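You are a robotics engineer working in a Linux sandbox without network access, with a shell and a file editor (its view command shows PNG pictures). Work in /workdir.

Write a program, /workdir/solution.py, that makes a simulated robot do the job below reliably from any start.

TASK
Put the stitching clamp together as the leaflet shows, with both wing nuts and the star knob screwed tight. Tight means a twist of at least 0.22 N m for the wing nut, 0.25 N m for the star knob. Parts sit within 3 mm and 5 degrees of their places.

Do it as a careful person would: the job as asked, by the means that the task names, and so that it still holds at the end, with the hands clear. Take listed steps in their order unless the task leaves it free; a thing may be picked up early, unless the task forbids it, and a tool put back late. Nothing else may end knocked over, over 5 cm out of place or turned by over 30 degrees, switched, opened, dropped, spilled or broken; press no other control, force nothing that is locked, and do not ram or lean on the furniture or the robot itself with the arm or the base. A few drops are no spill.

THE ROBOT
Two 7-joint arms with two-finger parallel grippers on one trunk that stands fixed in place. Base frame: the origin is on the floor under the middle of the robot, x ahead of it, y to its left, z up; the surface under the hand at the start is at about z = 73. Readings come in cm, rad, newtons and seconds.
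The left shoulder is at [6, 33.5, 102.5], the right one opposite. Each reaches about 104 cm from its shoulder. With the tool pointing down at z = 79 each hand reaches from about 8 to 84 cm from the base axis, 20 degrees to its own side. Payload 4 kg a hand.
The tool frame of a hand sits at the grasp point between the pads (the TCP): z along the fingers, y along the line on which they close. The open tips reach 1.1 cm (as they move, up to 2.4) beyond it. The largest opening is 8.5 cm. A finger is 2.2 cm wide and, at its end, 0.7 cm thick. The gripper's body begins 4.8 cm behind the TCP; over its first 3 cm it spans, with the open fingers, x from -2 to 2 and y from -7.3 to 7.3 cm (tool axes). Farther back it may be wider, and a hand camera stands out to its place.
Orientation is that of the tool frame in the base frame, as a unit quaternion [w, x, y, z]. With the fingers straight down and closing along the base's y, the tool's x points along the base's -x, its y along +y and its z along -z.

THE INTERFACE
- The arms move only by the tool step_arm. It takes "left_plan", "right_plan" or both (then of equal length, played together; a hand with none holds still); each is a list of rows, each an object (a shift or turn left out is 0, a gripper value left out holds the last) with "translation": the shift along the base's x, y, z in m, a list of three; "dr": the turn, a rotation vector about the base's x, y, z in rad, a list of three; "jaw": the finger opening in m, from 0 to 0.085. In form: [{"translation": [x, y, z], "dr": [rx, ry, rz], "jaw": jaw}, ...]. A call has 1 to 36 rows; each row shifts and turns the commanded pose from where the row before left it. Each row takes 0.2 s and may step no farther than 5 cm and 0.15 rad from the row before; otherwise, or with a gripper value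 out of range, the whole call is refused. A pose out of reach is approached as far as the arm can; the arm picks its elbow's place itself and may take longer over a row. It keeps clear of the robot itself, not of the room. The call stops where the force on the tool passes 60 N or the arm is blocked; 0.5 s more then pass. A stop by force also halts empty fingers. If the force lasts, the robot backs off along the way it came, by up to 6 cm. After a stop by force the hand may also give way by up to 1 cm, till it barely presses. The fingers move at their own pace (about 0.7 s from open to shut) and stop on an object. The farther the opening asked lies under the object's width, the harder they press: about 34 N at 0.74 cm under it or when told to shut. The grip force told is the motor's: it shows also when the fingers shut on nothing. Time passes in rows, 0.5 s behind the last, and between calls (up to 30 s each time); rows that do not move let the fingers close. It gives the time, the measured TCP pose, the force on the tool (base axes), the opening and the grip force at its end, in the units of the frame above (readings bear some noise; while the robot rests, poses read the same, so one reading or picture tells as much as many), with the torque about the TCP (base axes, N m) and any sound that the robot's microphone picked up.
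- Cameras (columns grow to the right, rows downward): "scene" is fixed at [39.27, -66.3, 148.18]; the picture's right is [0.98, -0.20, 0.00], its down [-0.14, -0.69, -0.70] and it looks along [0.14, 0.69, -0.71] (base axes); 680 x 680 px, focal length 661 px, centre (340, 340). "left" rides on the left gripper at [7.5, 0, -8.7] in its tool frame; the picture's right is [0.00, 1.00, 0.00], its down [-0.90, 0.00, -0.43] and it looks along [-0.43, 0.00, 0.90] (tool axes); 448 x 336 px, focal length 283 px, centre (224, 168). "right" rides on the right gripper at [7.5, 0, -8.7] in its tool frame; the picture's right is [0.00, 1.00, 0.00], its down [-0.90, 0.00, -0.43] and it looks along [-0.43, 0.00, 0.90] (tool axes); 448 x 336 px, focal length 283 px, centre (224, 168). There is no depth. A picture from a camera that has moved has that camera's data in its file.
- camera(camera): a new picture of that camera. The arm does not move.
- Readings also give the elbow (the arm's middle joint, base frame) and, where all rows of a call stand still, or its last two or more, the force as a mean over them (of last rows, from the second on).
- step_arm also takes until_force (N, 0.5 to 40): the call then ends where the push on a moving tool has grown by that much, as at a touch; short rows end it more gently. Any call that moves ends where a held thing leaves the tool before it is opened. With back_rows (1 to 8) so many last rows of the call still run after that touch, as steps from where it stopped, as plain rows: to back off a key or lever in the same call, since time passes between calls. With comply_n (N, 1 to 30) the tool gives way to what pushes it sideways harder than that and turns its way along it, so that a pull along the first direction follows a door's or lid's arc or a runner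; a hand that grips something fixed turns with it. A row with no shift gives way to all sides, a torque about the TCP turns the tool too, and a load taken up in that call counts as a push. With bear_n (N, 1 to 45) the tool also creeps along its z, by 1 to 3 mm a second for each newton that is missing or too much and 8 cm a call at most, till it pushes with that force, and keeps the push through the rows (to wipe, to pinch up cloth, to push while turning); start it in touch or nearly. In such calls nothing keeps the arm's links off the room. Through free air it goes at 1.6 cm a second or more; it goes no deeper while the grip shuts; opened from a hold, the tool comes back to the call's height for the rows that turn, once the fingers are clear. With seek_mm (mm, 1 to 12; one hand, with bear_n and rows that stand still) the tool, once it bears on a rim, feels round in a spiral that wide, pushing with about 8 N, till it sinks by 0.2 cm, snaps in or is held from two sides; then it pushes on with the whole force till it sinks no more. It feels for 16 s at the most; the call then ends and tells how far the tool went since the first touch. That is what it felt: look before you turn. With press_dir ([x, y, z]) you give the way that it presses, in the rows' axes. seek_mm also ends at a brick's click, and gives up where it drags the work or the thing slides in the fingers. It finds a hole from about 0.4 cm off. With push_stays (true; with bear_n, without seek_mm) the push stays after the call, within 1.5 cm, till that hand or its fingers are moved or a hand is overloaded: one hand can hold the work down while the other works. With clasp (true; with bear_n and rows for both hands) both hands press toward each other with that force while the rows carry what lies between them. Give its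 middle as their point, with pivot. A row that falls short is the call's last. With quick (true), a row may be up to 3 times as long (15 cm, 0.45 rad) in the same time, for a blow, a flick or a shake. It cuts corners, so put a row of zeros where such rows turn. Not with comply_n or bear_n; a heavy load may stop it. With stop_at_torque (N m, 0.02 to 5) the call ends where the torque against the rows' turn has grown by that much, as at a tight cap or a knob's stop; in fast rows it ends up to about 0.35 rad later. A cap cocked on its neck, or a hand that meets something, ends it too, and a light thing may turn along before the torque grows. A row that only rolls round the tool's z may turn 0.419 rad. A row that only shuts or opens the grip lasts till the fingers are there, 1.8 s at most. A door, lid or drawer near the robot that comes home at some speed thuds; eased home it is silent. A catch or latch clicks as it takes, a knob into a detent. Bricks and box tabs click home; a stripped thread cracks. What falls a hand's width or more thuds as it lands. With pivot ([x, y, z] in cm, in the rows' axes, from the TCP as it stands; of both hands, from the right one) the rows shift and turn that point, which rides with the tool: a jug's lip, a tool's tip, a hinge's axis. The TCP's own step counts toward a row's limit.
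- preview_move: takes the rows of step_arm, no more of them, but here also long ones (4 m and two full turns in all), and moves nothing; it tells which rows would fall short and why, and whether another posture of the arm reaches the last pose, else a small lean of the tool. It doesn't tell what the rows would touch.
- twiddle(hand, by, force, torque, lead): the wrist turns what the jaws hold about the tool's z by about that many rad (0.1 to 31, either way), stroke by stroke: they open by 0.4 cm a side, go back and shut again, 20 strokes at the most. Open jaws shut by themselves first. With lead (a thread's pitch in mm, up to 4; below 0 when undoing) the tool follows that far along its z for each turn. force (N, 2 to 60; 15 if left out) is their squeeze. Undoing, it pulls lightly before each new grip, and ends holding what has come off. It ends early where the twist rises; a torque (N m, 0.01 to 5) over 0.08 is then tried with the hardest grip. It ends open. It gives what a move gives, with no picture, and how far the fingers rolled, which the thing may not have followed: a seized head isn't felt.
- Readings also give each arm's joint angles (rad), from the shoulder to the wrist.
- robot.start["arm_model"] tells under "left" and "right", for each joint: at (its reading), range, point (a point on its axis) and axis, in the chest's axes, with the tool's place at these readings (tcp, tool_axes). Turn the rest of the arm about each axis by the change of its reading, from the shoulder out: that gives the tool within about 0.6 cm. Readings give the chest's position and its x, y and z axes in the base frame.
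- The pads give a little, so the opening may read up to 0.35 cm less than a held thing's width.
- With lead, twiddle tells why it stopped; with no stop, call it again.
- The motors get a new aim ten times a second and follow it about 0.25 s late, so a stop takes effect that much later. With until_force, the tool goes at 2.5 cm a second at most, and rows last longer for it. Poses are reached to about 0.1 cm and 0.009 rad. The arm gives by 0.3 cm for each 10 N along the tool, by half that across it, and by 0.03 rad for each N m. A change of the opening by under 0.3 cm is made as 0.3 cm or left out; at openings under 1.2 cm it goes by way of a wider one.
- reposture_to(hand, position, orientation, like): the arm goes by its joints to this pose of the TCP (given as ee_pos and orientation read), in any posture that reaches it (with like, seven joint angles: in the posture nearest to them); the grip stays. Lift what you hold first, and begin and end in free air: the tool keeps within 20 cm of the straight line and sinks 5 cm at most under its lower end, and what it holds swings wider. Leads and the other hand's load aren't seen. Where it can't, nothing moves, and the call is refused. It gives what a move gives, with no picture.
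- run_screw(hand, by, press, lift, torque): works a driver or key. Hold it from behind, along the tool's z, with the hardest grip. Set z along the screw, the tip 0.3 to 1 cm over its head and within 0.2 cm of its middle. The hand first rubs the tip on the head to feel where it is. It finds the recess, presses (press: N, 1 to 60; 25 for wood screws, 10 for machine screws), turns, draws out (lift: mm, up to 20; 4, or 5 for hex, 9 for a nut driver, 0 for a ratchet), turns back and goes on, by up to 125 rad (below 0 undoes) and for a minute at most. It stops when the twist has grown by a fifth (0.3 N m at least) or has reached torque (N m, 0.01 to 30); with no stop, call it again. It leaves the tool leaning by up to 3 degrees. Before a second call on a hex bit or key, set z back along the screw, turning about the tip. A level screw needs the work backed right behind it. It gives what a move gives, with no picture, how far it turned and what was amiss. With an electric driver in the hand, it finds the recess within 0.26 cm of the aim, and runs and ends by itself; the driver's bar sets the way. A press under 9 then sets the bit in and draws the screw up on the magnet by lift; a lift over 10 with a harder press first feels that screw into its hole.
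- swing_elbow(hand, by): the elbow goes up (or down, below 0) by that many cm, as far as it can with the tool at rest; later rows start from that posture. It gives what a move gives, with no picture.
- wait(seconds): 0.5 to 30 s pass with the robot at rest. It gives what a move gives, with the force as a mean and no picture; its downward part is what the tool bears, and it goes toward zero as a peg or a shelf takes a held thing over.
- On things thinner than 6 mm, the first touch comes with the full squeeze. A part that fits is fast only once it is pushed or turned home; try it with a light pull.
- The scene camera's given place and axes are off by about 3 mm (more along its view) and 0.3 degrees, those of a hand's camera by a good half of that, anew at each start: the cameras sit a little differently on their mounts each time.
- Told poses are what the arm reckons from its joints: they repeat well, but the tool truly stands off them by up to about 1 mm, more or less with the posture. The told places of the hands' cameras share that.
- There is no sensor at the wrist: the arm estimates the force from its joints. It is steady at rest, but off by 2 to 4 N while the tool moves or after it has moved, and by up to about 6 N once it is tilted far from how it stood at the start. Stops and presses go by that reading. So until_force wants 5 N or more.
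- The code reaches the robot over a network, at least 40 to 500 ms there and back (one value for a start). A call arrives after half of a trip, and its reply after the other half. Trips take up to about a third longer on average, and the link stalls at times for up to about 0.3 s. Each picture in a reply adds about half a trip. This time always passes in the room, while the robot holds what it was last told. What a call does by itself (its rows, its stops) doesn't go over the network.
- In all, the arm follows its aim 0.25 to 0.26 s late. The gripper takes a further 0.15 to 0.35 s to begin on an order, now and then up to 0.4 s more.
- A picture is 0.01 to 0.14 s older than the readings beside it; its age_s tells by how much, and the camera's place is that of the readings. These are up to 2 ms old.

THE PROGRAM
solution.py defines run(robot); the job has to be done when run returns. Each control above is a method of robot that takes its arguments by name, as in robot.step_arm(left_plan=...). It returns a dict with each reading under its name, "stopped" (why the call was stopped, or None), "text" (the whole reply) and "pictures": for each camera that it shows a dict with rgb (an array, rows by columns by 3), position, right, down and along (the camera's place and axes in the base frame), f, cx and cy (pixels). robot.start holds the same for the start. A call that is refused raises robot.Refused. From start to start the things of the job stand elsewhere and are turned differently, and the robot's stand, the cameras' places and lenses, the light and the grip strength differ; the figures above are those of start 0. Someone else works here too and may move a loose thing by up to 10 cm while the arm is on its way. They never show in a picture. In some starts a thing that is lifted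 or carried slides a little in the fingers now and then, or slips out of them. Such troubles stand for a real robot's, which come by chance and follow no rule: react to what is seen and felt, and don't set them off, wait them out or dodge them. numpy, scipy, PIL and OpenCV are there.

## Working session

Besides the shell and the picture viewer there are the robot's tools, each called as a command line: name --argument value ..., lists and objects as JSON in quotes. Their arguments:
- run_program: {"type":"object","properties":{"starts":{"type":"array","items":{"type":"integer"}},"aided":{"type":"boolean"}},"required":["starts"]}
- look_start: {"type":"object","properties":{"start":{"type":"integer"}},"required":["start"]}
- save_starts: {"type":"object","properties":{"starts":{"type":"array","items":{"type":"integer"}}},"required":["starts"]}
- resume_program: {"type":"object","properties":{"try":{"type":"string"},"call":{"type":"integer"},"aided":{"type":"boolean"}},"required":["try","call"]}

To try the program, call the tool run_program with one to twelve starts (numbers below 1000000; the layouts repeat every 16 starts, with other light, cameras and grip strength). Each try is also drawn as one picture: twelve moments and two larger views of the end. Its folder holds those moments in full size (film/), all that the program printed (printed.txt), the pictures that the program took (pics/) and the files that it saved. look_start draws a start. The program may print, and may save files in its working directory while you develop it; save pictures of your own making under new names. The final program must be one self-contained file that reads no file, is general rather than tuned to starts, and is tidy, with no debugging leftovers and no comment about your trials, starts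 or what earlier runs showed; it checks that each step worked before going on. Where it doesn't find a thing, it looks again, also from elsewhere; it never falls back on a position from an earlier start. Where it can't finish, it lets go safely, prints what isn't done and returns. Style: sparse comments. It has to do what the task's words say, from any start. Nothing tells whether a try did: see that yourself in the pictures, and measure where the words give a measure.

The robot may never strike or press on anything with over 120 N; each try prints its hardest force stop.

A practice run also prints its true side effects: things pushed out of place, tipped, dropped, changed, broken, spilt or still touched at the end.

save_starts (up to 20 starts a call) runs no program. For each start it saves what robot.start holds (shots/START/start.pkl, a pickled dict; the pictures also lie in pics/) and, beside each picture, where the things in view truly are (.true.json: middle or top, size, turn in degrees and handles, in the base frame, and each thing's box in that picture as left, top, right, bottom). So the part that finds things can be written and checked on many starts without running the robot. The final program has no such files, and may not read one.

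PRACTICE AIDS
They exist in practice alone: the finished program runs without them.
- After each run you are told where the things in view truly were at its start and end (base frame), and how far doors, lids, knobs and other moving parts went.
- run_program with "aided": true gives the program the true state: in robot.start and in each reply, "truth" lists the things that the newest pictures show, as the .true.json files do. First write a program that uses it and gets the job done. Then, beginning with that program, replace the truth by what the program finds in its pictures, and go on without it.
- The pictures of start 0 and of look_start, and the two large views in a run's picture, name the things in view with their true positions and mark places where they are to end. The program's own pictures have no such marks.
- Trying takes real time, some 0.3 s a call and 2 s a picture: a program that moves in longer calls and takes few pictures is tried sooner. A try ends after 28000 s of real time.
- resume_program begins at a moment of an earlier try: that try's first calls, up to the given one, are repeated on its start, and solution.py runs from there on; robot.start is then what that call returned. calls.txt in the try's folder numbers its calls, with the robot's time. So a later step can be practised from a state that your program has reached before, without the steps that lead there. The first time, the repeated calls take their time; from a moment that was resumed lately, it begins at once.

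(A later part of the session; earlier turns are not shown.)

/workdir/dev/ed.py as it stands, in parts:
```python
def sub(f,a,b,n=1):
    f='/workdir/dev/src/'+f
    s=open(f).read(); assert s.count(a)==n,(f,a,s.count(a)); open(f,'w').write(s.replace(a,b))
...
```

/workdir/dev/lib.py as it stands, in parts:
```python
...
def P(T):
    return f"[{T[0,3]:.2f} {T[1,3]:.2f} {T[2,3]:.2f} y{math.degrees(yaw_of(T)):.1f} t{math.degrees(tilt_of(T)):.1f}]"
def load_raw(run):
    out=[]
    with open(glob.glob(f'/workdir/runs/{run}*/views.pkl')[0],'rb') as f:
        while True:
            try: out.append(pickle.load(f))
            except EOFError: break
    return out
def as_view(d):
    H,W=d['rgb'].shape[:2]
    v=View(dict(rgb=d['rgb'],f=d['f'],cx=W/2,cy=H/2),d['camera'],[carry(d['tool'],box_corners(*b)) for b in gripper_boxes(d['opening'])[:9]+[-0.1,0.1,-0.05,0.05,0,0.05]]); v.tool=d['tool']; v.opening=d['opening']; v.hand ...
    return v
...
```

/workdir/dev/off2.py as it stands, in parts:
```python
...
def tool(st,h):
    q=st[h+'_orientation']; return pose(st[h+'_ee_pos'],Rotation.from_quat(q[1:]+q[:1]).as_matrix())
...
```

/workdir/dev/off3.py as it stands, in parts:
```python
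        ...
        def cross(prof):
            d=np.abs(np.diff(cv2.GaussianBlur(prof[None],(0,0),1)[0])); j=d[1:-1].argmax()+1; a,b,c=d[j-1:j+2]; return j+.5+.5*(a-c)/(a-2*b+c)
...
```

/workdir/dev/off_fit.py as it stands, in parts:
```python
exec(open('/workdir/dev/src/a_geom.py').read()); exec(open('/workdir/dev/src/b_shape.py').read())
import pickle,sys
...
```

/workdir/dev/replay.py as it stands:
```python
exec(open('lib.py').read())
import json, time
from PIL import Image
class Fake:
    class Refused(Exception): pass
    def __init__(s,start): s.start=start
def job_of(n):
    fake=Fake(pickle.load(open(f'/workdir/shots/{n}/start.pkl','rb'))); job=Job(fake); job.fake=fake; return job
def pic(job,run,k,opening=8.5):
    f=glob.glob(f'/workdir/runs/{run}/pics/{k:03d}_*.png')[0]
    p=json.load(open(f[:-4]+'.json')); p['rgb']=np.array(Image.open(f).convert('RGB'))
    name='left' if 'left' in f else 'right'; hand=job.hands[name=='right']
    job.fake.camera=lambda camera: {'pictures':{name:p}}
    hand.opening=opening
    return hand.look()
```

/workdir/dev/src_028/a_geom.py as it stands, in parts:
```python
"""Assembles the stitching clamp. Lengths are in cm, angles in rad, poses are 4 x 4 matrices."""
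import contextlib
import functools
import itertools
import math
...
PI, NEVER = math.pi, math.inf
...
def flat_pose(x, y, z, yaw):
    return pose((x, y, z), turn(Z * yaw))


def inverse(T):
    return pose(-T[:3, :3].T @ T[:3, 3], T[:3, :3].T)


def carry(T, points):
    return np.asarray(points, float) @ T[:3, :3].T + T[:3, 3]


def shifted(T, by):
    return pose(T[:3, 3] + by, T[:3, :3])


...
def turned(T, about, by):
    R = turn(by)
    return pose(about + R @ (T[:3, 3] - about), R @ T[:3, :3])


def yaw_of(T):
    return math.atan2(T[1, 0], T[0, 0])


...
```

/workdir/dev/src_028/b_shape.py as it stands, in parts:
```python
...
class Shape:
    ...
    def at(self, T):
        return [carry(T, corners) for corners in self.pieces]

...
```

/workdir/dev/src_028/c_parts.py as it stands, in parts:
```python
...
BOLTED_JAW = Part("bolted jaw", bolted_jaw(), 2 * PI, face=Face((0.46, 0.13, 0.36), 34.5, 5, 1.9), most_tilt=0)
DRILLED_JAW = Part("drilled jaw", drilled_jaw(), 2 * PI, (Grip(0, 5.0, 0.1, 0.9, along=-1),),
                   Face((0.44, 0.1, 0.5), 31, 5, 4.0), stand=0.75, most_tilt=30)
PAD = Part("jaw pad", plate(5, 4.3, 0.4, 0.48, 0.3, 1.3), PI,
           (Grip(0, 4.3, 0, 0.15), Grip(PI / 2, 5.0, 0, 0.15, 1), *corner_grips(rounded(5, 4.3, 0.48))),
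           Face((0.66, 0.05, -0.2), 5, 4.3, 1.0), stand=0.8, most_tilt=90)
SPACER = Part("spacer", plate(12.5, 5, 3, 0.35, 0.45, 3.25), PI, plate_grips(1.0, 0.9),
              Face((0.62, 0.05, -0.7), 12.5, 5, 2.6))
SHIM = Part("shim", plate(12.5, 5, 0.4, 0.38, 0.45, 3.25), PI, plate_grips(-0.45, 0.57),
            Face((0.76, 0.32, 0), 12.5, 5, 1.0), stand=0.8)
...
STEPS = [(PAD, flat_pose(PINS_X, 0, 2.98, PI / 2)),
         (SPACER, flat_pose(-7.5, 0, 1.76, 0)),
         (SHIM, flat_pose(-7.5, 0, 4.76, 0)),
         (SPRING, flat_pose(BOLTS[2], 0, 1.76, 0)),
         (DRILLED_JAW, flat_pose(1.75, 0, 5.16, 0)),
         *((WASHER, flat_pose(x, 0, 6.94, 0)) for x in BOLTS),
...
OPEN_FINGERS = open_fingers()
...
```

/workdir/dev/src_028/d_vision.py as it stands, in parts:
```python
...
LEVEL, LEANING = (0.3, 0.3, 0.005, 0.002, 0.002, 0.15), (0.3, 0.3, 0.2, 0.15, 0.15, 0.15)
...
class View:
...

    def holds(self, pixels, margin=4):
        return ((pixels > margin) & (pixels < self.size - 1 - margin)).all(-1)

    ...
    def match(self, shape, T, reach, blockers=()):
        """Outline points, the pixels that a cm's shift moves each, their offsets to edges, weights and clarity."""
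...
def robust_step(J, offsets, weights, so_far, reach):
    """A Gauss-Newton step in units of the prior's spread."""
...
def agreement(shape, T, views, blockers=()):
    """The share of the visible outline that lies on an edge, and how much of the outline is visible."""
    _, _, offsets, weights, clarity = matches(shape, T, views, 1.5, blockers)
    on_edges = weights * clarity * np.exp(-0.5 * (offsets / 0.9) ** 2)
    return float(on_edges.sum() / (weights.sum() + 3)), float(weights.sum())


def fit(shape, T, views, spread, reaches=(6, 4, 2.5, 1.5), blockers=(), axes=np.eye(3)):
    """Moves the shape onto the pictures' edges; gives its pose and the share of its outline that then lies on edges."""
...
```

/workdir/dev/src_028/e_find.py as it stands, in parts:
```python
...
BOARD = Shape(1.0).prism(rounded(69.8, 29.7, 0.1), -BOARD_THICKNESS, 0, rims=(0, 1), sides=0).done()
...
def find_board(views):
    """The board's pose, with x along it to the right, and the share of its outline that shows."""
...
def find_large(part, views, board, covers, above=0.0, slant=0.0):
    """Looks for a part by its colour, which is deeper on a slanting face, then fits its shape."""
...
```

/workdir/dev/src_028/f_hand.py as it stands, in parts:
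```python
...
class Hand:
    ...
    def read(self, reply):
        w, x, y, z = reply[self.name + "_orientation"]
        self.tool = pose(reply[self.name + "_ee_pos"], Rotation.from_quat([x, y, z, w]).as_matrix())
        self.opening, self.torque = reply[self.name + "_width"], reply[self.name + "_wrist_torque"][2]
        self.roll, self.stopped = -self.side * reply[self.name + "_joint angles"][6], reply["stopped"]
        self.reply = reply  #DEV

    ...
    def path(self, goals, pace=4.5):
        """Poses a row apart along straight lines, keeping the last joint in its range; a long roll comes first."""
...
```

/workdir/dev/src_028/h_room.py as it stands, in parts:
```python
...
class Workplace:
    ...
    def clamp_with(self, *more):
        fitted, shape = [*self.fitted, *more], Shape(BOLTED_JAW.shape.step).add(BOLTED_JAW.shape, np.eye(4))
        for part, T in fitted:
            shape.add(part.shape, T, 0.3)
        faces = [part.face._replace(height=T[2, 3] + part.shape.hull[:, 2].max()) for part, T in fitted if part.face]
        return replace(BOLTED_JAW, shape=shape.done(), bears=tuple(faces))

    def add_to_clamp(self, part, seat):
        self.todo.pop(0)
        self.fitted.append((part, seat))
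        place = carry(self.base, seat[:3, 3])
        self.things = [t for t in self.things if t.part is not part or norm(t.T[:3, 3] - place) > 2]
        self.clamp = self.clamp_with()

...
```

View /workdir/v/a.png

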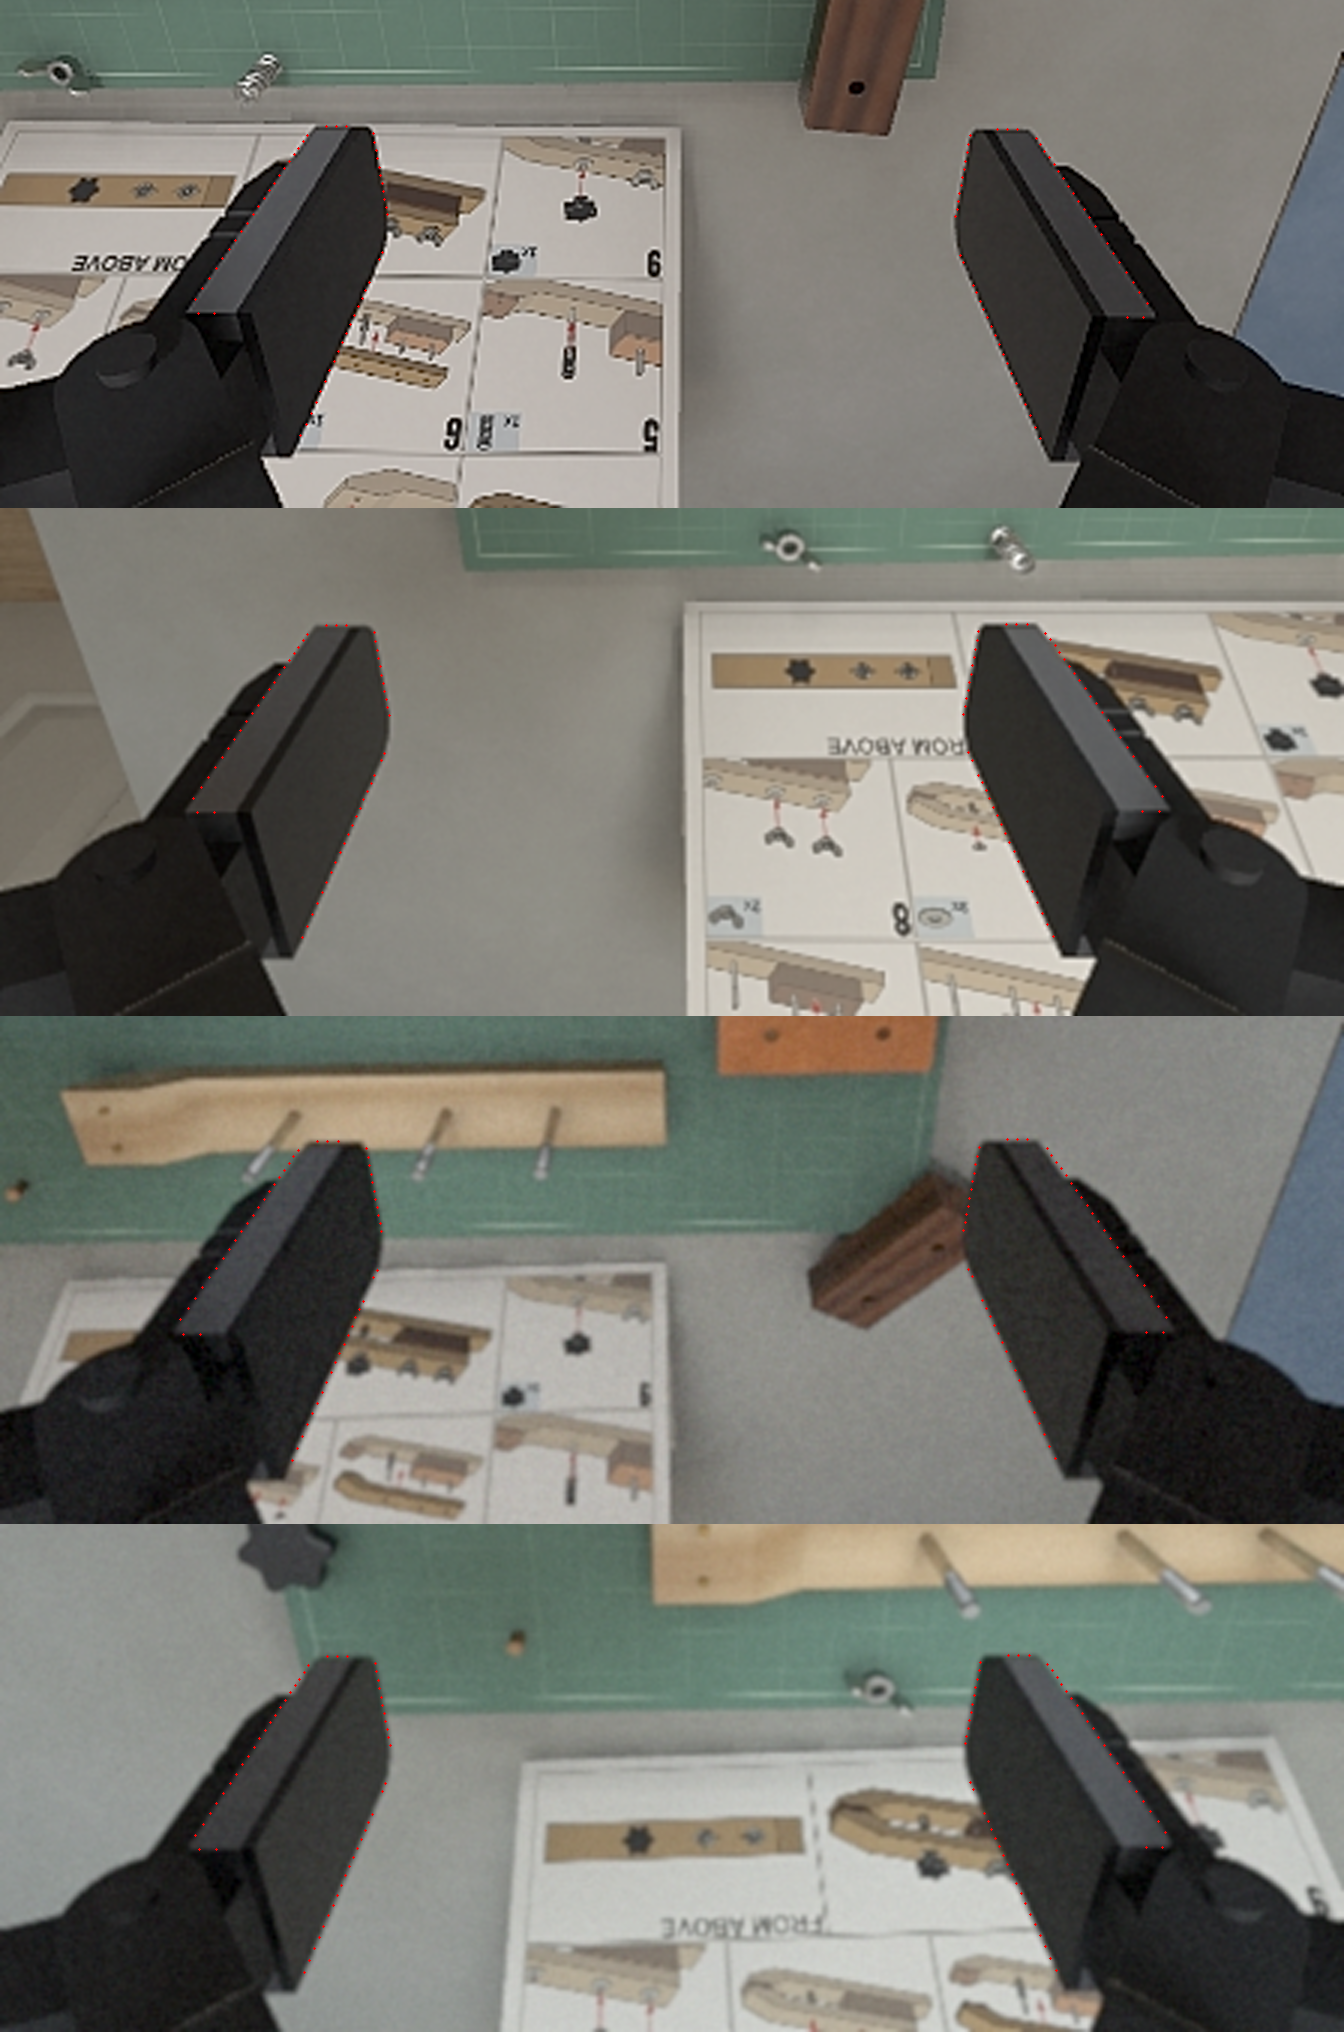

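```bash
cd /workdir/dev; export OMP_NUM_THREADS=1 OPENBLAS_NUM_THREADS=1; cat > off33.py <<'E'
exec(open('replay.py').read())
job=job_of(53); R='028_start53'
base=flat_pose(51.6,-4.8,74.5,math.radians(-89.2))
for s in STEPS[:4]: job.add_to_clamp(*s) if False else None
clamp=job.clamp_with(*STEPS[:4])
dj=flat_pose(40.5,-4.7,76.9,math.radians(-89))
for k in (210,212,217,219,221,223,228,230,232,234,237,239,241,243,245,249):
    v=pic(job,R,k)
    out=[]
    for sh,T0 in ((clamp.shape,base),(DRILLED_JAW.shape,dj)):
        T,s=fit(sh,T0,[v],(0.3,0.3,0.2,0.002,0.002,0.02),(9,6,4,2.5,1.5))
        out.append(f"{P(T)} {s:.2f} n{agreement(sh,T,[v])[1]:.0f} tool{((T[:3,3]-T0[:3,3])@v.tool[:3,:3]).round(2)}")
    print(k,v.hand.name[0],v.tool[:3,3].round(0),round(math.degrees(yaw_of(v.tool))),*out)
E
python3 off33.py; grep -h "base \[" ../runs/022_start*/log.txt | grep -v SURVEY | awk '{print $NF}' | sort -n | awk '{a[NR]=$1} END {print NR, a[int(NR*0.01)+1], a[int(NR*0.05)], a[int(NR*0.25)], a[int(NR*0.5)], a[int(NR*0.9)]}'; for d in ../runs/022_start*; do echo $d $(grep -h "base \[" $d/log.txt | grep -v SURVEY | awk '{print $NF}' | sort -n | awk '{a[NR]=$1} END {print NR, a[1], a[int(NR*0.5)]}') $(grep -m1 -A1 SURVEY $d/log.txt | awk '{printf "%s ", $NF}'); done
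```

```text
210 r [ 51. -10.  88.] 142 [51.62 -4.80 74.46 y-88.6 t0.0] 0.77 n335 tool[-0.01  0.01  0.04] [40.60 -4.76 76.94 y-88.4 t0.0] 0.91 n93 tool[-0.12  0.01 -0.04]
212 r [ 51. -10.  88.] 27 [51.31 -4.88 74.33 y-88.4 t0.2] 0.84 n379 tool[-0.29 -0.06  0.17] [40.38 -4.94 76.86 y-88.4 t0.1] 0.93 n227 tool[-0.21  0.16  0.04]
217 l [44. 33. 93.] -90 [51.50 -4.71 74.46 y-89.1 t0.0] 0.64 n14 tool[-0.09  0.1  -0.  ] [40.50 -4.70 76.90 y-89.0 t0.0] 0.00 n0 tool[0. 0. 0.]
219 l [51. 19. 93.] -90 [51.66 -4.75 74.42 y-88.7 t0.0] 0.83 n137 tool[-0.08 -0.06  0.05] [40.58 -4.64 76.85 y-88.9 t0.0] 0.96 n164 tool[-0.07 -0.08  0.02]
221 l [44.  5. 93.] -90 [51.63 -4.75 74.41 y-89.3 t0.1] 0.76 n391 tool[-0.08 -0.03  0.05] [40.57 -4.67 76.86 y-88.9 t0.1] 0.91 n282 tool[-0.05 -0.07  0.02]
223 l [ 44.  16. 107.] -90 [51.64 -4.75 74.32 y-89.1 t0.1] 0.85 n370 tool[-0.12 -0.04  0.14] [40.54 -4.66 76.84 y-88.8 t0.0] 0.95 n270 tool[-0.06 -0.04  0.04]
228 r [ 45. -44.  93.] 90 [51.60 -4.80 74.50 y-89.2 t0.0] 0.00 n0 tool[0. 0. 0.] [40.50 -4.70 76.90 y-89.0 t0.0] 0.00 n0 tool[0. 0. 0.]
230 r [ 52. -30.  93.] 90 [51.04 -4.74 74.50 y-88.1 t0.0] 0.78 n135 tool[ 0.05 -0.56  0.03] [40.20 -4.65 77.04 y-88.6 t0.0] 0.82 n93 tool[ 0.11 -0.3  -0.1 ]
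232 r [ 44. -16.  93.] 90 [51.28 -4.70 74.32 y-88.7 t0.0] 0.71 n382 tool[ 0.02 -0.32  0.21] [40.18 -4.80 76.78 y-88.1 t0.1] 0.88 n237 tool[-0.14 -0.32  0.07]
234 r [ 44. -27. 107.] 90 [51.10 -4.79 74.44 y-88.7 t0.0] 0.77 n340 tool[-0.02 -0.5   0.06] [40.07 -4.88 77.07 y-88.3 t0.0] 0.92 n204 tool[-0.09 -0.43 -0.23]
237 r [52. -9. 88.] 119 [51.41 -4.86 74.34 y-88.2 t0.0] 0.79 n319 tool[ 0.04 -0.2   0.16] [40.44 -4.87 76.89 y-88.3 t0.1] 0.95 n150 tool[-0.12 -0.14  0.01]
239 r [ 52. -10.  88.] 5 [51.20 -4.93 74.26 y-88.6 t0.2] 0.82 n416 tool[-0.41  0.1   0.24] [40.27 -4.99 76.82 y-88.5 t0.2] 0.91 n221 tool[-0.25  0.27  0.08]
241 r [40. -2. 93.] 157 [51.62 -4.76 74.40 y-88.5 t0.1] 0.79 n424 tool[-0.    0.04  0.1 ] [40.55 -4.81 76.85 y-88.2 t0.1] 0.95 n325 tool[-0.09 -0.08  0.05]
243 r [40. -2. 93.] 65 [51.42 -4.88 74.32 y-88.7 t0.1] 0.77 n330 tool[-0.14 -0.13  0.18] [40.37 -4.92 76.84 y-88.3 t0.1] 0.92 n287 tool[-0.25 -0.03  0.06]
245 r [41. -2. 93.] -49 [51.51 -4.82 74.01 y-88.1 t0.2] 0.84 n268 tool[-0.05  0.09  0.49] [40.24 -4.95 76.71 y-88.6 t0.1] 0.77 n269 tool[0.01 0.36 0.19]
249 r [40. -3. 83.] 92 [51.52 -4.71 74.36 y-88.5 t0.1] 0.76 n129 tool[ 0.09 -0.07  0.14] [40.46 -4.77 76.85 y-88.2 t0.1] 0.95 n136 tool[-0.06 -0.04  0.05]
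282 0.58 0.65 0.73 0.77 0.85
../runs/022_start32 25 0.72 0.77 0.79 0.84
../runs/022_start33 20 0.72 0.78 0.84 0.91
../runs/022_start35 24 0.7 0.77 0.8 0.91
../runs/022_start37 24 0.69 0.77 0.82 0.87
../runs/022_start39 24 0.56 0.75 0.78 0.83
../runs/022_start41 23 0.63 0.77 0.73 0.82
../runs/022_start42 24 0.7 0.78 0.82 0.88
../runs/022_start43 27 0.35 0.79 0.84 0.87
../runs/022_start44 9 0.73 0.79 0.89 0.86
../runs/022_start45 24 0.63 0.74 0.77 0.78
../runs/022_start46 23 0.65 0.74 0.81 0.88
../runs/022_start47 35 0.58 0.73 0.85 0.86
```

save_starts --starts '[48,49,50,52,55,56,57,59]'

```text
shots/48: start.pkl, pics/000_scene.true.json, pics/000_right.true.json, pics/000_left.true.json
shots/49: start.pkl, pics/000_scene.true.json, pics/000_right.true.json, pics/000_left.true.json
shots/50: start.pkl, pics/000_scene.true.json, pics/000_right.true.json, pics/000_left.true.json
shots/52: start.pkl, pics/000_scene.true.json, pics/000_right.true.json, pics/000_left.true.json
shots/55: start.pkl, pics/000_scene.true.json, pics/000_right.true.json, pics/000_left.true.json
shots/56: start.pkl, pics/000_scene.true.json, pics/000_right.true.json, pics/000_left.true.json
shots/57: start.pkl, pics/000_scene.true.json, pics/000_right.true.json, pics/000_left.true.json
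shots/59: start.pkl, pics/000_scene.true.json, pics/000_right.true.json, pics/000_left.true.json
```

```bash
cd /workdir/dev; export OMP_NUM_THREADS=1 OPENBLAS_NUM_THREADS=1; cat > off34.py <<'E'
exec(open('replay.py').read())
import os
def numbers(run): return sorted(int(os.path.basename(f)[:3]) for f in glob.glob(f'/workdir/runs/{run}/pics/*.png') if '000_' not in f)
def gn(views, items, dofs, iters=(5,3,2,1.5)):
    """items: [shape,T,spread]; per-hand trim rotation about the TCP in tool axes"""
    hands=sorted({v.hand.name for v in views}); trims={h:np.zeros(3) for h in hands}
    n=6*len(items)+3*len(hands); so=np.zeros(n)
    for v in views: v.cam0=v.camera.copy()
    for reach in iters:
        Js,O,W=[],[],[]
        for v in views:
            for i,(sh,T,sp) in enumerate(items):
                p,g,o,w,c=v.match(sh,T,reach)
                J=np.zeros((len(p),n)); J[:,6*i:6*i+6]=np.hstack([g,np.cross(p-carry(T,sh.middle),g)])*sp
                k=6*len(items)+3*hands.index(v.hand.name)
                J[:,k:k+3]=-(np.cross(p-v.tool[:3,3],g)@v.tool[:3,:3])*dofs
                Js.append(J);O.append(o);W.append(w*c)
        step=robust_step(np.vstack(Js),np.concatenate(O),np.concatenate(W),so,reach); so+=step
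        for i,it in enumerate(items):
            d=step[6*i:6*i+6]*it[2]; it[1]=shifted(turned(it[1],carry(it[1],it[0].middle),d[3:]),d[:3])
        for j,h in enumerate(hands): trims[h]+=step[6*len(items)+3*j:][:3]*dofs
        for v in views: v.camera=turned(v.cam0,v.tool[:3,3],v.tool[:3,:3]@trims[v.hand.name])
    out=[agreement(sh,T,views)[0] for sh,T,_ in items]
    for v in views: v.camera=v.cam0
    return trims,out
for n in map(int,sys.argv[1:]):
    job=job_of(n); R=f'028_start{n}'; ks=numbers(R)
    V=[pic(job,R,k) for k in ks[:8]]
    board=find_board(V)[0]; base=find_large(BOLTED_JAW,V,board,[]).T; dj=find_large(DRILLED_JAW,V,board,BOLTED_JAW.shape.at(base)).T
    sp=np.array((0.3,0.3,0.2,0.02,0.02,0.05))
    def items(): return [[BOARD,board,np.array([1,1,0.0,0,0,0.03])],[BOLTED_JAW.shape,base,np.array((0.3,0.3,0.1,0.002,0.002,0.05))],[DRILLED_JAW.shape,dj,sp]]
    more=[]
    for k in ks[8:]:
        f=glob.glob(f'/workdir/runs/{R}/pics/{k:03d}_*.png')[0]
        v=pic(job,R,k)
        if len(more)>=18 or agreement(OPEN_FINGERS,v.tool,[v])[0]<0.3 and False: break
        more.append(v)
    print(n)
    for name,vs,its,dofs in (('none',V,items(),np.zeros(3)),('yaw',V,items(),np.array([0,0,0.01])),('all',V,items(),np.ones(3)*0.01),('board yaw',V,items()[:1],np.array([0,0,0.01])),('none+',V+more,items(),np.zeros(3)),('yaw+',V+more,items(),np.array([0,0,0.01])),('all+',V+more,items(),np.ones(3)*0.01)):
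        t,s=gn(vs,its,dofs); print(f'   {name:10}',{h:np.degrees(x).round(2).tolist() for h,x in t.items()},np.round(s,2))
E
(python3 off34.py 53 48 49 50 51 52 > /tmp/o1 2>&1 & python3 off34.py 54 55 56 57 58 59 > /tmp/o2 2>&1; wait); cat /tmp/o1 /tmp/o2
```

```text
53
   none       {'left': [0.0, 0.0, 0.0], 'right': [0.0, 0.0, 0.0]} [0.64 0.64 0.65]
   yaw        {'left': [0.0, 0.0, 0.27], 'right': [0.0, 0.0, 1.16]} [0.6  0.62 0.68]
   all        {'left': [-0.23, -0.01, -0.14], 'right': [-0.56, 0.21, 0.59]} [0.87 0.82 0.9 ]
   board yaw  {'left': [0.0, 0.0, 0.05], 'right': [0.0, 0.0, 0.51]} [0.63]
   none+      {'left': [0.0, 0.0, 0.0], 'right': [0.0, 0.0, 0.0]} [0.59 0.56 0.53]
   yaw+       {'left': [0.0, 0.0, 0.08], 'right': [0.0, 0.0, 0.81]} [0.61 0.58 0.54]
   all+       {'left': [-0.18, -0.02, 0.15], 'right': [-0.3, 0.51, 0.76]} [0.63 0.65 0.66]
48
   none       {'left': [0.0, 0.0, 0.0], 'right': [0.0, 0.0, 0.0]} [0.89 0.81 0.9 ]
   yaw        {'left': [0.0, 0.0, 0.02], 'right': [0.0, 0.0, -0.07]} [0.89 0.81 0.9 ]
   all        {'left': [0.15, 0.03, 0.16], 'right': [0.01, 0.0, 0.05]} [0.89 0.84 0.92]
   board yaw  {'left': [0.0, 0.0, -0.01], 'right': [0.0, 0.0, -0.05]} [0.89]
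   none+      {'left': [0.0, 0.0, 0.0], 'right': [0.0, 0.0, 0.0]} [0.84 0.8  0.87]
   yaw+       {'left': [0.0, 0.0, -0.04], 'right': [0.0, 0.0, -0.02]} [0.85 0.8  0.87]
   all+       {'left': [0.07, 0.02, -0.04], 'right': [-0.01, 0.06, -0.01]} [0.84 0.81 0.89]
49
   none       {'left': [0.0, 0.0, 0.0], 'right': [0.0, 0.0, 0.0]} [0.86 0.79 0.91]
   yaw        {'left': [0.0, 0.0, -0.15], 'right': [0.0, 0.0, -0.34]} [0.86 0.82 0.93]
   all        {'left': [0.04, 0.18, -0.06], 'right': [0.08, -0.03, -0.22]} [0.89 0.85 0.94]
   board yaw  {'left': [0.0, 0.0, -0.06], 'right': [0.0, 0.0, -0.2]} [0.86]
   none+      {'left': [0.0, 0.0, 0.0], 'right': [0.0, 0.0, 0.0]} [0.76 0.73 0.8 ]
   yaw+       {'left': [0.0, 0.0, -0.07], 'right': [0.0, 0.0, -0.28]} [0.75 0.74 0.81]
   all+       {'left': [0.01, 0.01, -0.07], 'right': [0.08, 0.01, -0.24]} [0.76 0.75 0.81]
50
   none       {'left': [0.0, 0.0, 0.0], 'right': [0.0, 0.0, 0.0]} [0.77 0.79 0.84]
   yaw        {'left': [0.0, 0.0, 0.15], 'right': [0.0, 0.0, 0.05]} [0.76 0.8  0.85]
   all        {'left': [-0.13, -0.06, -0.02], 'right': [-0.13, -0.16, -0.21]} [0.88 0.84 0.89]
   board yaw  {'left': [0.0, 0.0, 0.01], 'right': [0.0, 0.0, -0.23]} [0.77]
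   none+      {'left': [0.0, 0.0, 0.0], 'right': [0.0, 0.0, 0.0]} [0.75 0.77 0.81]
   yaw+       {'left': [0.0, 0.0, 0.1], 'right': [0.0, 0.0, -0.07]} [0.75 0.77 0.81]
   all+       {'left': [-0.08, -0.02, 0.03], 'right': [-0.15, -0.13, -0.15]} [0.85 0.8  0.86]
51
   none       {'left': [0.0, 0.0, 0.0], 'right': [0.0, 0.0, 0.0]} [0.88 0.82 0.87]
   yaw        {'left': [0.0, 0.0, 0.1], 'right': [0.0, 0.0, 0.1]} [0.87 0.82 0.88]
   all        {'left': [-0.04, 0.07, -0.03], 'right': [-0.13, -0.12, -0.06]} [0.91 0.83 0.9 ]
   board yaw  {'left': [0.0, 0.0, -0.01], 'right': [0.0, 0.0, -0.05]} [0.88]
   none+      {'left': [0.0, 0.0, 0.0], 'right': [0.0, 0.0, 0.0]} [0.85 0.82 0.86]
   yaw+       {'left': [0.0, 0.0, 0.09], 'right': [0.0, 0.0, 0.08]} [0.84 0.82 0.87]
   all+       {'left': [0.05, 0.09, 0.03], 'right': [-0.18, -0.13, -0.07]} [0.9  0.83 0.89]
52
   none       {'left': [0.0, 0.0, 0.0], 'right': [0.0, 0.0, 0.0]} [0.81 0.79 0.83]
   yaw        {'left': [0.0, 0.0, 0.01], 'right': [0.0, 0.0, -0.14]} [0.81 0.79 0.83]
   all        {'left': [0.22, -0.08, 0.22], 'right': [0.05, 0.27, 0.06]} [0.86 0.85 0.9 ]
   board yaw  {'left': [0.0, 0.0, 0.14], 'right': [0.0, 0.0, 0.06]} [0.81]
   none+      {'left': [0.0, 0.0, 0.0], 'right': [0.0, 0.0, 0.0]} [0.74 0.68 0.75]
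   yaw+       {'left': [0.0, 0.0, 0.13], 'right': [0.0, 0.0, -0.11]} [0.75 0.7  0.76]
   all+       {'left': [0.11, 0.05, 0.14], 'right': [0.13, 0.24, 0.03]} [0.79 0.75 0.81]
54
   none       {'left': [0.0, 0.0, 0.0], 'right': [0.0, 0.0, 0.0]} [0.87 0.82 0.85]
   yaw        {'left': [0.0, 0.0, 0.09], 'right': [0.0, 0.0, 0.09]} [0.87 0.82 0.86]
   all        {'left': [-0.01, 0.07, 0.09], 'right': [0.02, 0.04, 0.11]} [0.86 0.82 0.86]
   board yaw  {'left': [0.0, 0.0, 0.05], 'right': [0.0, 0.0, 0.01]} [0.87]
   none+      {'left': [0.0, 0.0, 0.0], 'right': [0.0, 0.0, 0.0]} [0.72 0.77 0.8 ]
   yaw+       {'left': [0.0, 0.0, 0.09], 'right': [0.0, 0.0, 0.06]} [0.72 0.78 0.79]
   all+       {'left': [0.05, -0.11, 0.1], 'right': [0.03, 0.21, 0.13]} [0.75 0.79 0.82]
55
   none       {'left': [0.0, 0.0, 0.0], 'right': [0.0, 0.0, 0.0]} [0.84 0.71 0.76]
   yaw        {'left': [0.0, 0.0, -0.13], 'right': [0.0, 0.0, -0.28]} [0.84 0.73 0.78]
   all        {'left': [0.22, 0.16, 0.08], 'right': [0.08, 0.01, -0.1]} [0.89 0.78 0.82]
   board yaw  {'left': [0.0, 0.0, -0.0], 'right': [0.0, 0.0, -0.11]} [0.85]
   none+      {'left': [0.0, 0.0, 0.0], 'right': [0.0, 0.0, 0.0]} [0.78 0.64 0.7 ]
   yaw+       {'left': [0.0, 0.0, -0.05], 'right': [0.0, 0.0, -0.32]} [0.77 0.65 0.71]
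   all+       {'left': [0.03, 0.16, -0.05], 'right': [0.2, 0.03, -0.11]} [0.78 0.71 0.73]
56
   none       {'left': [0.0, 0.0, 0.0], 'right': [0.0, 0.0, 0.0]} [0.69 0.74 0.72]
   yaw        {'left': [0.0, 0.0, 0.4], 'right': [0.0, 0.0, 0.05]} [0.7  0.75 0.75]
   all        {'left': [-0.14, -0.03, 0.24], 'right': [-0.15, -0.2, -0.11]} [0.8  0.81 0.81]
   board yaw  {'left': [0.0, 0.0, 0.3], 'right': [0.0, 0.0, -0.24]} [0.72]
   none+      {'left': [0.0, 0.0, 0.0], 'right': [0.0, 0.0, 0.0]} [0.6  0.67 0.69]
   yaw+       {'left': [0.0, 0.0, 0.29], 'right': [0.0, 0.0, -0.19]} [0.64 0.69 0.71]
   all+       {'left': [-0.02, -0.18, 0.38], 'right': [-0.15, -0.09, -0.17]} [0.69 0.73 0.73]
57
   none       {'left': [0.0, 0.0, 0.0], 'right': [0.0, 0.0, 0.0]} [0.76 0.8  0.8 ]
   yaw        {'left': [0.0, 0.0, 0.18], 'right': [0.0, 0.0, 0.16]} [0.74 0.81 0.81]
   all        {'left': [-0.26, -0.03, -0.06], 'right': [0.03, -0.16, 0.02]} [0.85 0.84 0.84]
   board yaw  {'left': [0.0, 0.0, -0.14], 'right': [0.0, 0.0, -0.02]} [0.77]
   none+      {'left': [0.0, 0.0, 0.0], 'right': [0.0, 0.0, 0.0]} [0.69 0.66 0.71]
   yaw+       {'left': [0.0, 0.0, -0.12], 'right': [0.0, 0.0, -0.15]} [0.69 0.67 0.72]
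   all+       {'left': [-0.05, -0.04, -0.14], 'right': [-0.21, -0.17, -0.12]} [0.75 0.7  0.76]
58
   none       {'left': [0.0, 0.0, 0.0], 'right': [0.0, 0.0, 0.0]} [0.81 0.77 0.79]
   yaw        {'left': [0.0, 0.0, 0.19], 'right': [0.0, 0.0, 0.16]} [0.82 0.77 0.8 ]
   all        {'left': [-0.17, 0.19, 0.05], 'right': [0.03, 0.01, 0.08]} [0.83 0.81 0.83]
   board yaw  {'left': [0.0, 0.0, 0.04], 'right': [0.0, 0.0, 0.17]} [0.82]
   none+      {'left': [0.0, 0.0, 0.0], 'right': [0.0, 0.0, 0.0]} [0.76 0.74 0.78]
   yaw+       {'left': [0.0, 0.0, 0.19], 'right': [0.0, 0.0, 0.18]} [0.76 0.77 0.79]
   all+       {'left': [-0.06, 0.24, 0.15], 'right': [-0.03, 0.06, 0.13]} [0.78 0.79 0.82]
59
   none       {'left': [0.0, 0.0, 0.0], 'right': [0.0, 0.0, 0.0]} [0.73 0.78 0.77]
   yaw        {'left': [0.0, 0.0, 0.2], 'right': [0.0, 0.0, 0.26]} [0.72 0.79 0.8 ]
   all        {'left': [-0.21, 0.16, -0.08], 'right': [-0.06, -0.34, -0.01]} [0.84 0.82 0.84]
   board yaw  {'left': [0.0, 0.0, -0.04], 'right': [0.0, 0.0, -0.07]} [0.73]
   none+      {'left': [0.0, 0.0, 0.0], 'right': [0.0, 0.0, 0.0]} [0.64 0.58 0.7 ]
   yaw+       {'left': [0.0, 0.0, 0.1], 'right': [0.0, 0.0, -0.1]} [0.65 0.58 0.71]
   all+       {'left': [-0.1, 0.01, 0.05], 'right': [-0.14, -0.17, -0.1]} [0.71 0.6  0.75]
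```

```bash
cd /workdir/dev; export OMP_NUM_THREADS=1 OPENBLAS_NUM_THREADS=1; python3 - <<'E'
s=open('off34.py').read()
s=s[:s.index("    print(n)\n")]+'''    out=[]
    for prior in (0,0.003,0.006):
        t,s0=gn(V,items()[:int(os.environ['K'])],np.ones(3)*prior)
        keep0=[v.camera for v in more]
        for v in more: v.camera=turned(v.camera,v.tool[:3,3],v.tool[:3,:3]@t[v.hand.name])
        res=[]
        for h in job.hands:
            own=[v for v in more if v.hand is h]
            groups=[own[i:i+3] for i in range(0,len(own)-2,3)]
            sh=[(fit(it[0],it[1],g,(0.3,0.3,0.2,0.002,0.002,0.02))[1]) for g in groups for it in items()[1:] if agreement(it[0],it[1],g)[1]>200]
            res.append(round(float(np.mean(sh)),2) if sh else None)
        for v,c in zip(more,keep0): v.camera=c
        out.append(res)
    print(n,out,{h:np.degrees(x).round(2).tolist() for h,x in t.items()})
'''
open('off35.py','w').write(s)
E
(K=2 python3 off35.py 53 48 49 50 51 52 > /tmp/o1 2>&1 & K=2 python3 off35.py 54 55 56 57 58 59 > /tmp/o2 2>&1; wait); cat /tmp/o1 /tmp/o2
```

```text
53 [[None, 0.57], [None, 0.48], [None, 0.48]] {'left': [-0.25, -0.03, -0.12], 'right': [-0.52, 0.19, 0.55]}
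48 [[0.79, 0.86], [0.79, 0.84], [0.79, 0.84]] {'left': [0.16, 0.04, 0.16], 'right': [-0.02, -0.06, -0.01]}
49 [[0.78, None], [0.77, None], [0.77, None]] {'left': [0.04, 0.17, -0.04], 'right': [0.09, -0.03, -0.23]}
50 [[0.86, 0.81], [0.86, 0.82], [0.86, 0.82]] {'left': [-0.09, -0.09, 0.0], 'right': [-0.14, -0.17, -0.22]}
51 [[0.85, 0.89], [0.85, 0.9], [0.86, 0.9]] {'left': [-0.01, 0.04, 0.01], 'right': [-0.14, -0.14, -0.08]}
52 [[0.79, None], [0.77, None], [0.76, None]] {'left': [0.23, -0.09, 0.21], 'right': [0.02, 0.23, -0.0]}
54 [[0.8, 0.84], [0.81, 0.85], [0.81, 0.85]] {'left': [0.03, 0.0, 0.12], 'right': [0.02, 0.03, 0.07]}
55 [[0.73, None], [0.72, None], [0.72, None]] {'left': [0.19, 0.15, 0.07], 'right': [0.1, -0.04, -0.11]}
56 [[0.74, 0.8], [0.74, 0.87], [0.75, 0.87]] {'left': [-0.06, -0.19, 0.27], 'right': [-0.16, -0.16, -0.16]}
57 [[0.71, None], [0.7, None], [0.7, None]] {'left': [-0.22, -0.1, -0.03], 'right': [0.01, -0.16, -0.02]}
58 [[0.79, 0.8], [0.8, 0.8], [0.8, 0.8]] {'left': [-0.17, 0.19, 0.07], 'right': [0.01, -0.05, 0.07]}
59 [[0.58, 0.8], [0.56, 0.83], [0.56, 0.83]] {'left': [-0.19, 0.14, -0.05], 'right': [-0.07, -0.37, -0.03]}
```

```bash
cd /workdir/dev; export OMP_NUM_THREADS=1 OPENBLAS_NUM_THREADS=1; sed -n 1,85p src/a_geom.py | grep -n "import\|^def " ; grep -n -A12 "^def half_spaces\|^def hidden_by" src/*.py | cut -d- -f3- | head -40; cat > e_.py <<'E'
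from ed import *
sub('d_vision.py','''    def holds(self, pixels''','''    def moved(self, T):
        view = copy.copy(self)
        view.camera, view.covers = T @ self.camera, [carry(T, corners) for corners in self.covers]
        view.fingers = [planes @ inverse(T) for planes in self.fingers]
        return view

    def holds(self, pixels''')
open('src/d_vision.py','a').write('''

def aligned(views, shape, T, blockers=()):
    """The views, each rid of the arm's small error in that posture by how it shows a shape whose pose is known."""
    seen = [fit(shape, T, [view], (0.12, 0.12, 0.1, 0, 0, 0.005), (5, 3, 2, 1.5), blockers)[0] for view in views]
    return [view.moved(T @ inverse(S)) for view, S in zip(views, seen)]
''')
sub('a_geom.py','import contextlib\n','import contextlib\nimport copy\n')
E
python3 e_.py; cat > off36.py <<'E'
exec(open('replay.py').read())
import os
def numbers(run): return sorted(int(os.path.basename(f)[:3]) for f in glob.glob(f'/workdir/runs/{run}/pics/*.png') if '000_' not in f)
for n in sys.argv[1:]:
    if n=='53b': job=job_of(53); V=[pic(job,'028_start53',k) for k in (217,219,221,223,228,230,232,234)]
    elif int(n)>=48: job=job_of(int(n)); R=f'028_start{n}'; V=[pic(job,R,k) for k in numbers(R)[:8]]
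    else: V=[as_view(d) for d in load_raw(f'022_start{n}')[:8]]
    board,bs=find_board(V); out=[]
    for W in (V,aligned(V,BOARD,board)):
        base=find_large(BOLTED_JAW,W,board,[]); dj=find_large(DRILLED_JAW,W,board,BOLTED_JAW.shape.at(base.T))
        fb=max(fit(BOLTED_JAW.shape,turned(base.T,carry(base.T,(x,0,0)),Z*PI),W,LEVEL)[1] for x in (0,0.25))
        fd=max(fit(DRILLED_JAW.shape,turned(dj.T,carry(dj.T,(x,0,0)),Z*PI),W,LEANING)[1] for x in (0,-1.5))
        rest=[find_large(p,W,board,BOLTED_JAW.shape.at(base.T)+DRILLED_JAW.shape.at(dj.T)).share for p in (SPACER,SHIM,PAD)] if n!='53b' else []
        out.append(f"board {agreement(BOARD,board,W)[0]:.2f} base {base.share:.2f}/{fb:.2f} dj {dj.share:.2f}/{fd:.2f} {np.round(rest,2)}")
    print(n,*out,sep=' | ',flush=True)
E
(python3 off36.py 53 53b 48 49 50 51 52 41 45 > /tmp/o1 2>&1 & python3 off36.py 54 55 56 57 58 59 39 32 > /tmp/o2 2>&1; wait); cat /tmp/o1 /tmp/o2
```

```text
2:import contextlib
3:import functools
4:import itertools
5:import math
6:from collections import namedtuple
7:from dataclasses import dataclass, replace
9:import cv2
10:import numpy as np
11:from scipy.spatial import ConvexHull
12:from scipy.spatial.transform import Rotation
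29:def turn(vector):
33:def turn_of(R):
37:def pose(p=(0, 0, 0), R=np.eye(3)):
43:def flat_pose(x, y, z, yaw):
47:def inverse(T):
51:def carry(T, points):
55:def shifted(T, by):
59:def raised_to(T, z):
63:def turned(T, about, by):
68:def yaw_of(T):
72:def tilt_of(T):
76:def wrapped(angle, period=2 * PI):
80:def unit(v):
84:def norm(v):
src/b_shape.py:24:def half_spaces(points):
    return np.unique(ConvexHull(points).equations.round(5), axis=0)


src/b_shape.py:28:def hidden_by(solids, points, eye, shrink=0.04):
    """Which points have a convex solid between them and the eye."""
    hidden = np.zeros(len(points), bool)
    for planes in solids:
        here = points @ planes[:, :3].T + planes[:, 3] + shrink
        there = planes[:, :3] @ eye + planes[:, 3] + shrink
        t = here / (here - there + 1e-12)
        enter = np.where(here > 0, np.where(there < 0, t, 2), 0).max(1)
        leave = np.where((here <= 0) & (there > 0), t, 1).min(1)
        hidden |= enter < leave
    return hidden


53 | board 0.64 base 0.62/0.51 dj 0.61/0.50 [0.89 0.95 0.88] | board 0.92 base 0.84/0.65 dj 0.92/0.70 [0.89 0.97 0.88]
53b | board 0.61 base 0.54/0.42 dj 0.61/0.63 [] | board 0.93 base 0.72/0.52 dj 0.91/0.70 []
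48 | board 0.89 base 0.80/0.60 dj 0.88/0.67 [0.87 0.95 0.88] | board 0.94 base 0.83/0.63 dj 0.89/0.70 [0.84 0.92 0.83]
49 | board 0.86 base 0.78/0.61 dj 0.89/0.68 [0.84 0.96 0.89] | board 0.93 base 0.81/0.63 dj 0.91/0.68 [0.89 0.97 0.89]
50 | board 0.77 base 0.78/0.62 dj 0.82/0.62 [0.9  0.97 0.91] | board 0.90 base 0.80/0.62 dj 0.86/0.66 [0.88 0.95 0.84]
51 | board 0.88 base 0.81/0.63 dj 0.85/0.66 [0.61 0.97 0.9 ] | board 0.94 base 0.83/0.64 dj 0.89/0.69 [0.86 0.96 0.89]
52 | board 0.81 base 0.77/0.60 dj 0.79/0.61 [0.85 0.95 0.9 ] | board 0.89 base 0.83/0.64 dj 0.87/0.68 [0.86 0.98 0.92]
41 | board 0.83 base 0.73/0.55 dj 0.82/0.60 [0.72 0.9  0.82] | board 0.88 base 0.76/0.57 dj 0.82/0.60 [0.76 0.92 0.83]
45 | board 0.84 base 0.77/0.59 dj 0.78/0.59 [0.74 0.94 0.93] | board 0.91 base 0.78/0.60 dj 0.80/0.64 [0.8  0.97 0.93]
54 | board 0.87 base 0.81/0.63 dj 0.85/0.62 [0.64 0.95 0.81] | board 0.91 base 0.81/0.63 dj 0.83/0.62 [0.64 0.95 0.81]
55 | board 0.84 base 0.68/0.54 dj 0.74/0.56 [0.73 0.95 0.89] | board 0.93 base 0.78/0.61 dj 0.81/0.63 [0.75 0.94 0.91]
56 | board 0.69 base 0.74/0.52 dj 0.71/0.49 [0.83 0.87 0.79] | board 0.87 base 0.80/0.59 dj 0.82/0.63 [0.72 0.92 0.85]
57 | board 0.76 base 0.79/0.59 dj 0.79/0.58 [0.75 0.93 0.92] | board 0.89 base 0.80/0.61 dj 0.84/0.63 [0.8  0.96 0.92]
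58 | board 0.81 base 0.75/0.56 dj 0.78/0.58 [0.79 0.95 0.87] | board 0.88 base 0.77/0.58 dj 0.79/0.61 [0.8  0.94 0.87]
59 | board 0.73 base 0.76/0.59 dj 0.76/0.57 [0.74 0.95 0.88] | board 0.88 base 0.79/0.60 dj 0.81/0.63 [0.56 0.82 0.71]
39 | board 0.88 base 0.78/0.60 dj 0.83/0.63 [0.82 0.96 0.84] | board 0.91 base 0.80/0.62 dj 0.85/0.65 [0.83 0.97 0.85]
32 | board 0.89 base 0.79/0.61 dj 0.84/0.68 [0.79 0.96 0.87] | board 0.95 base 0.81/0.62 dj 0.84/0.67 [0.85 0.97 0.91]
```

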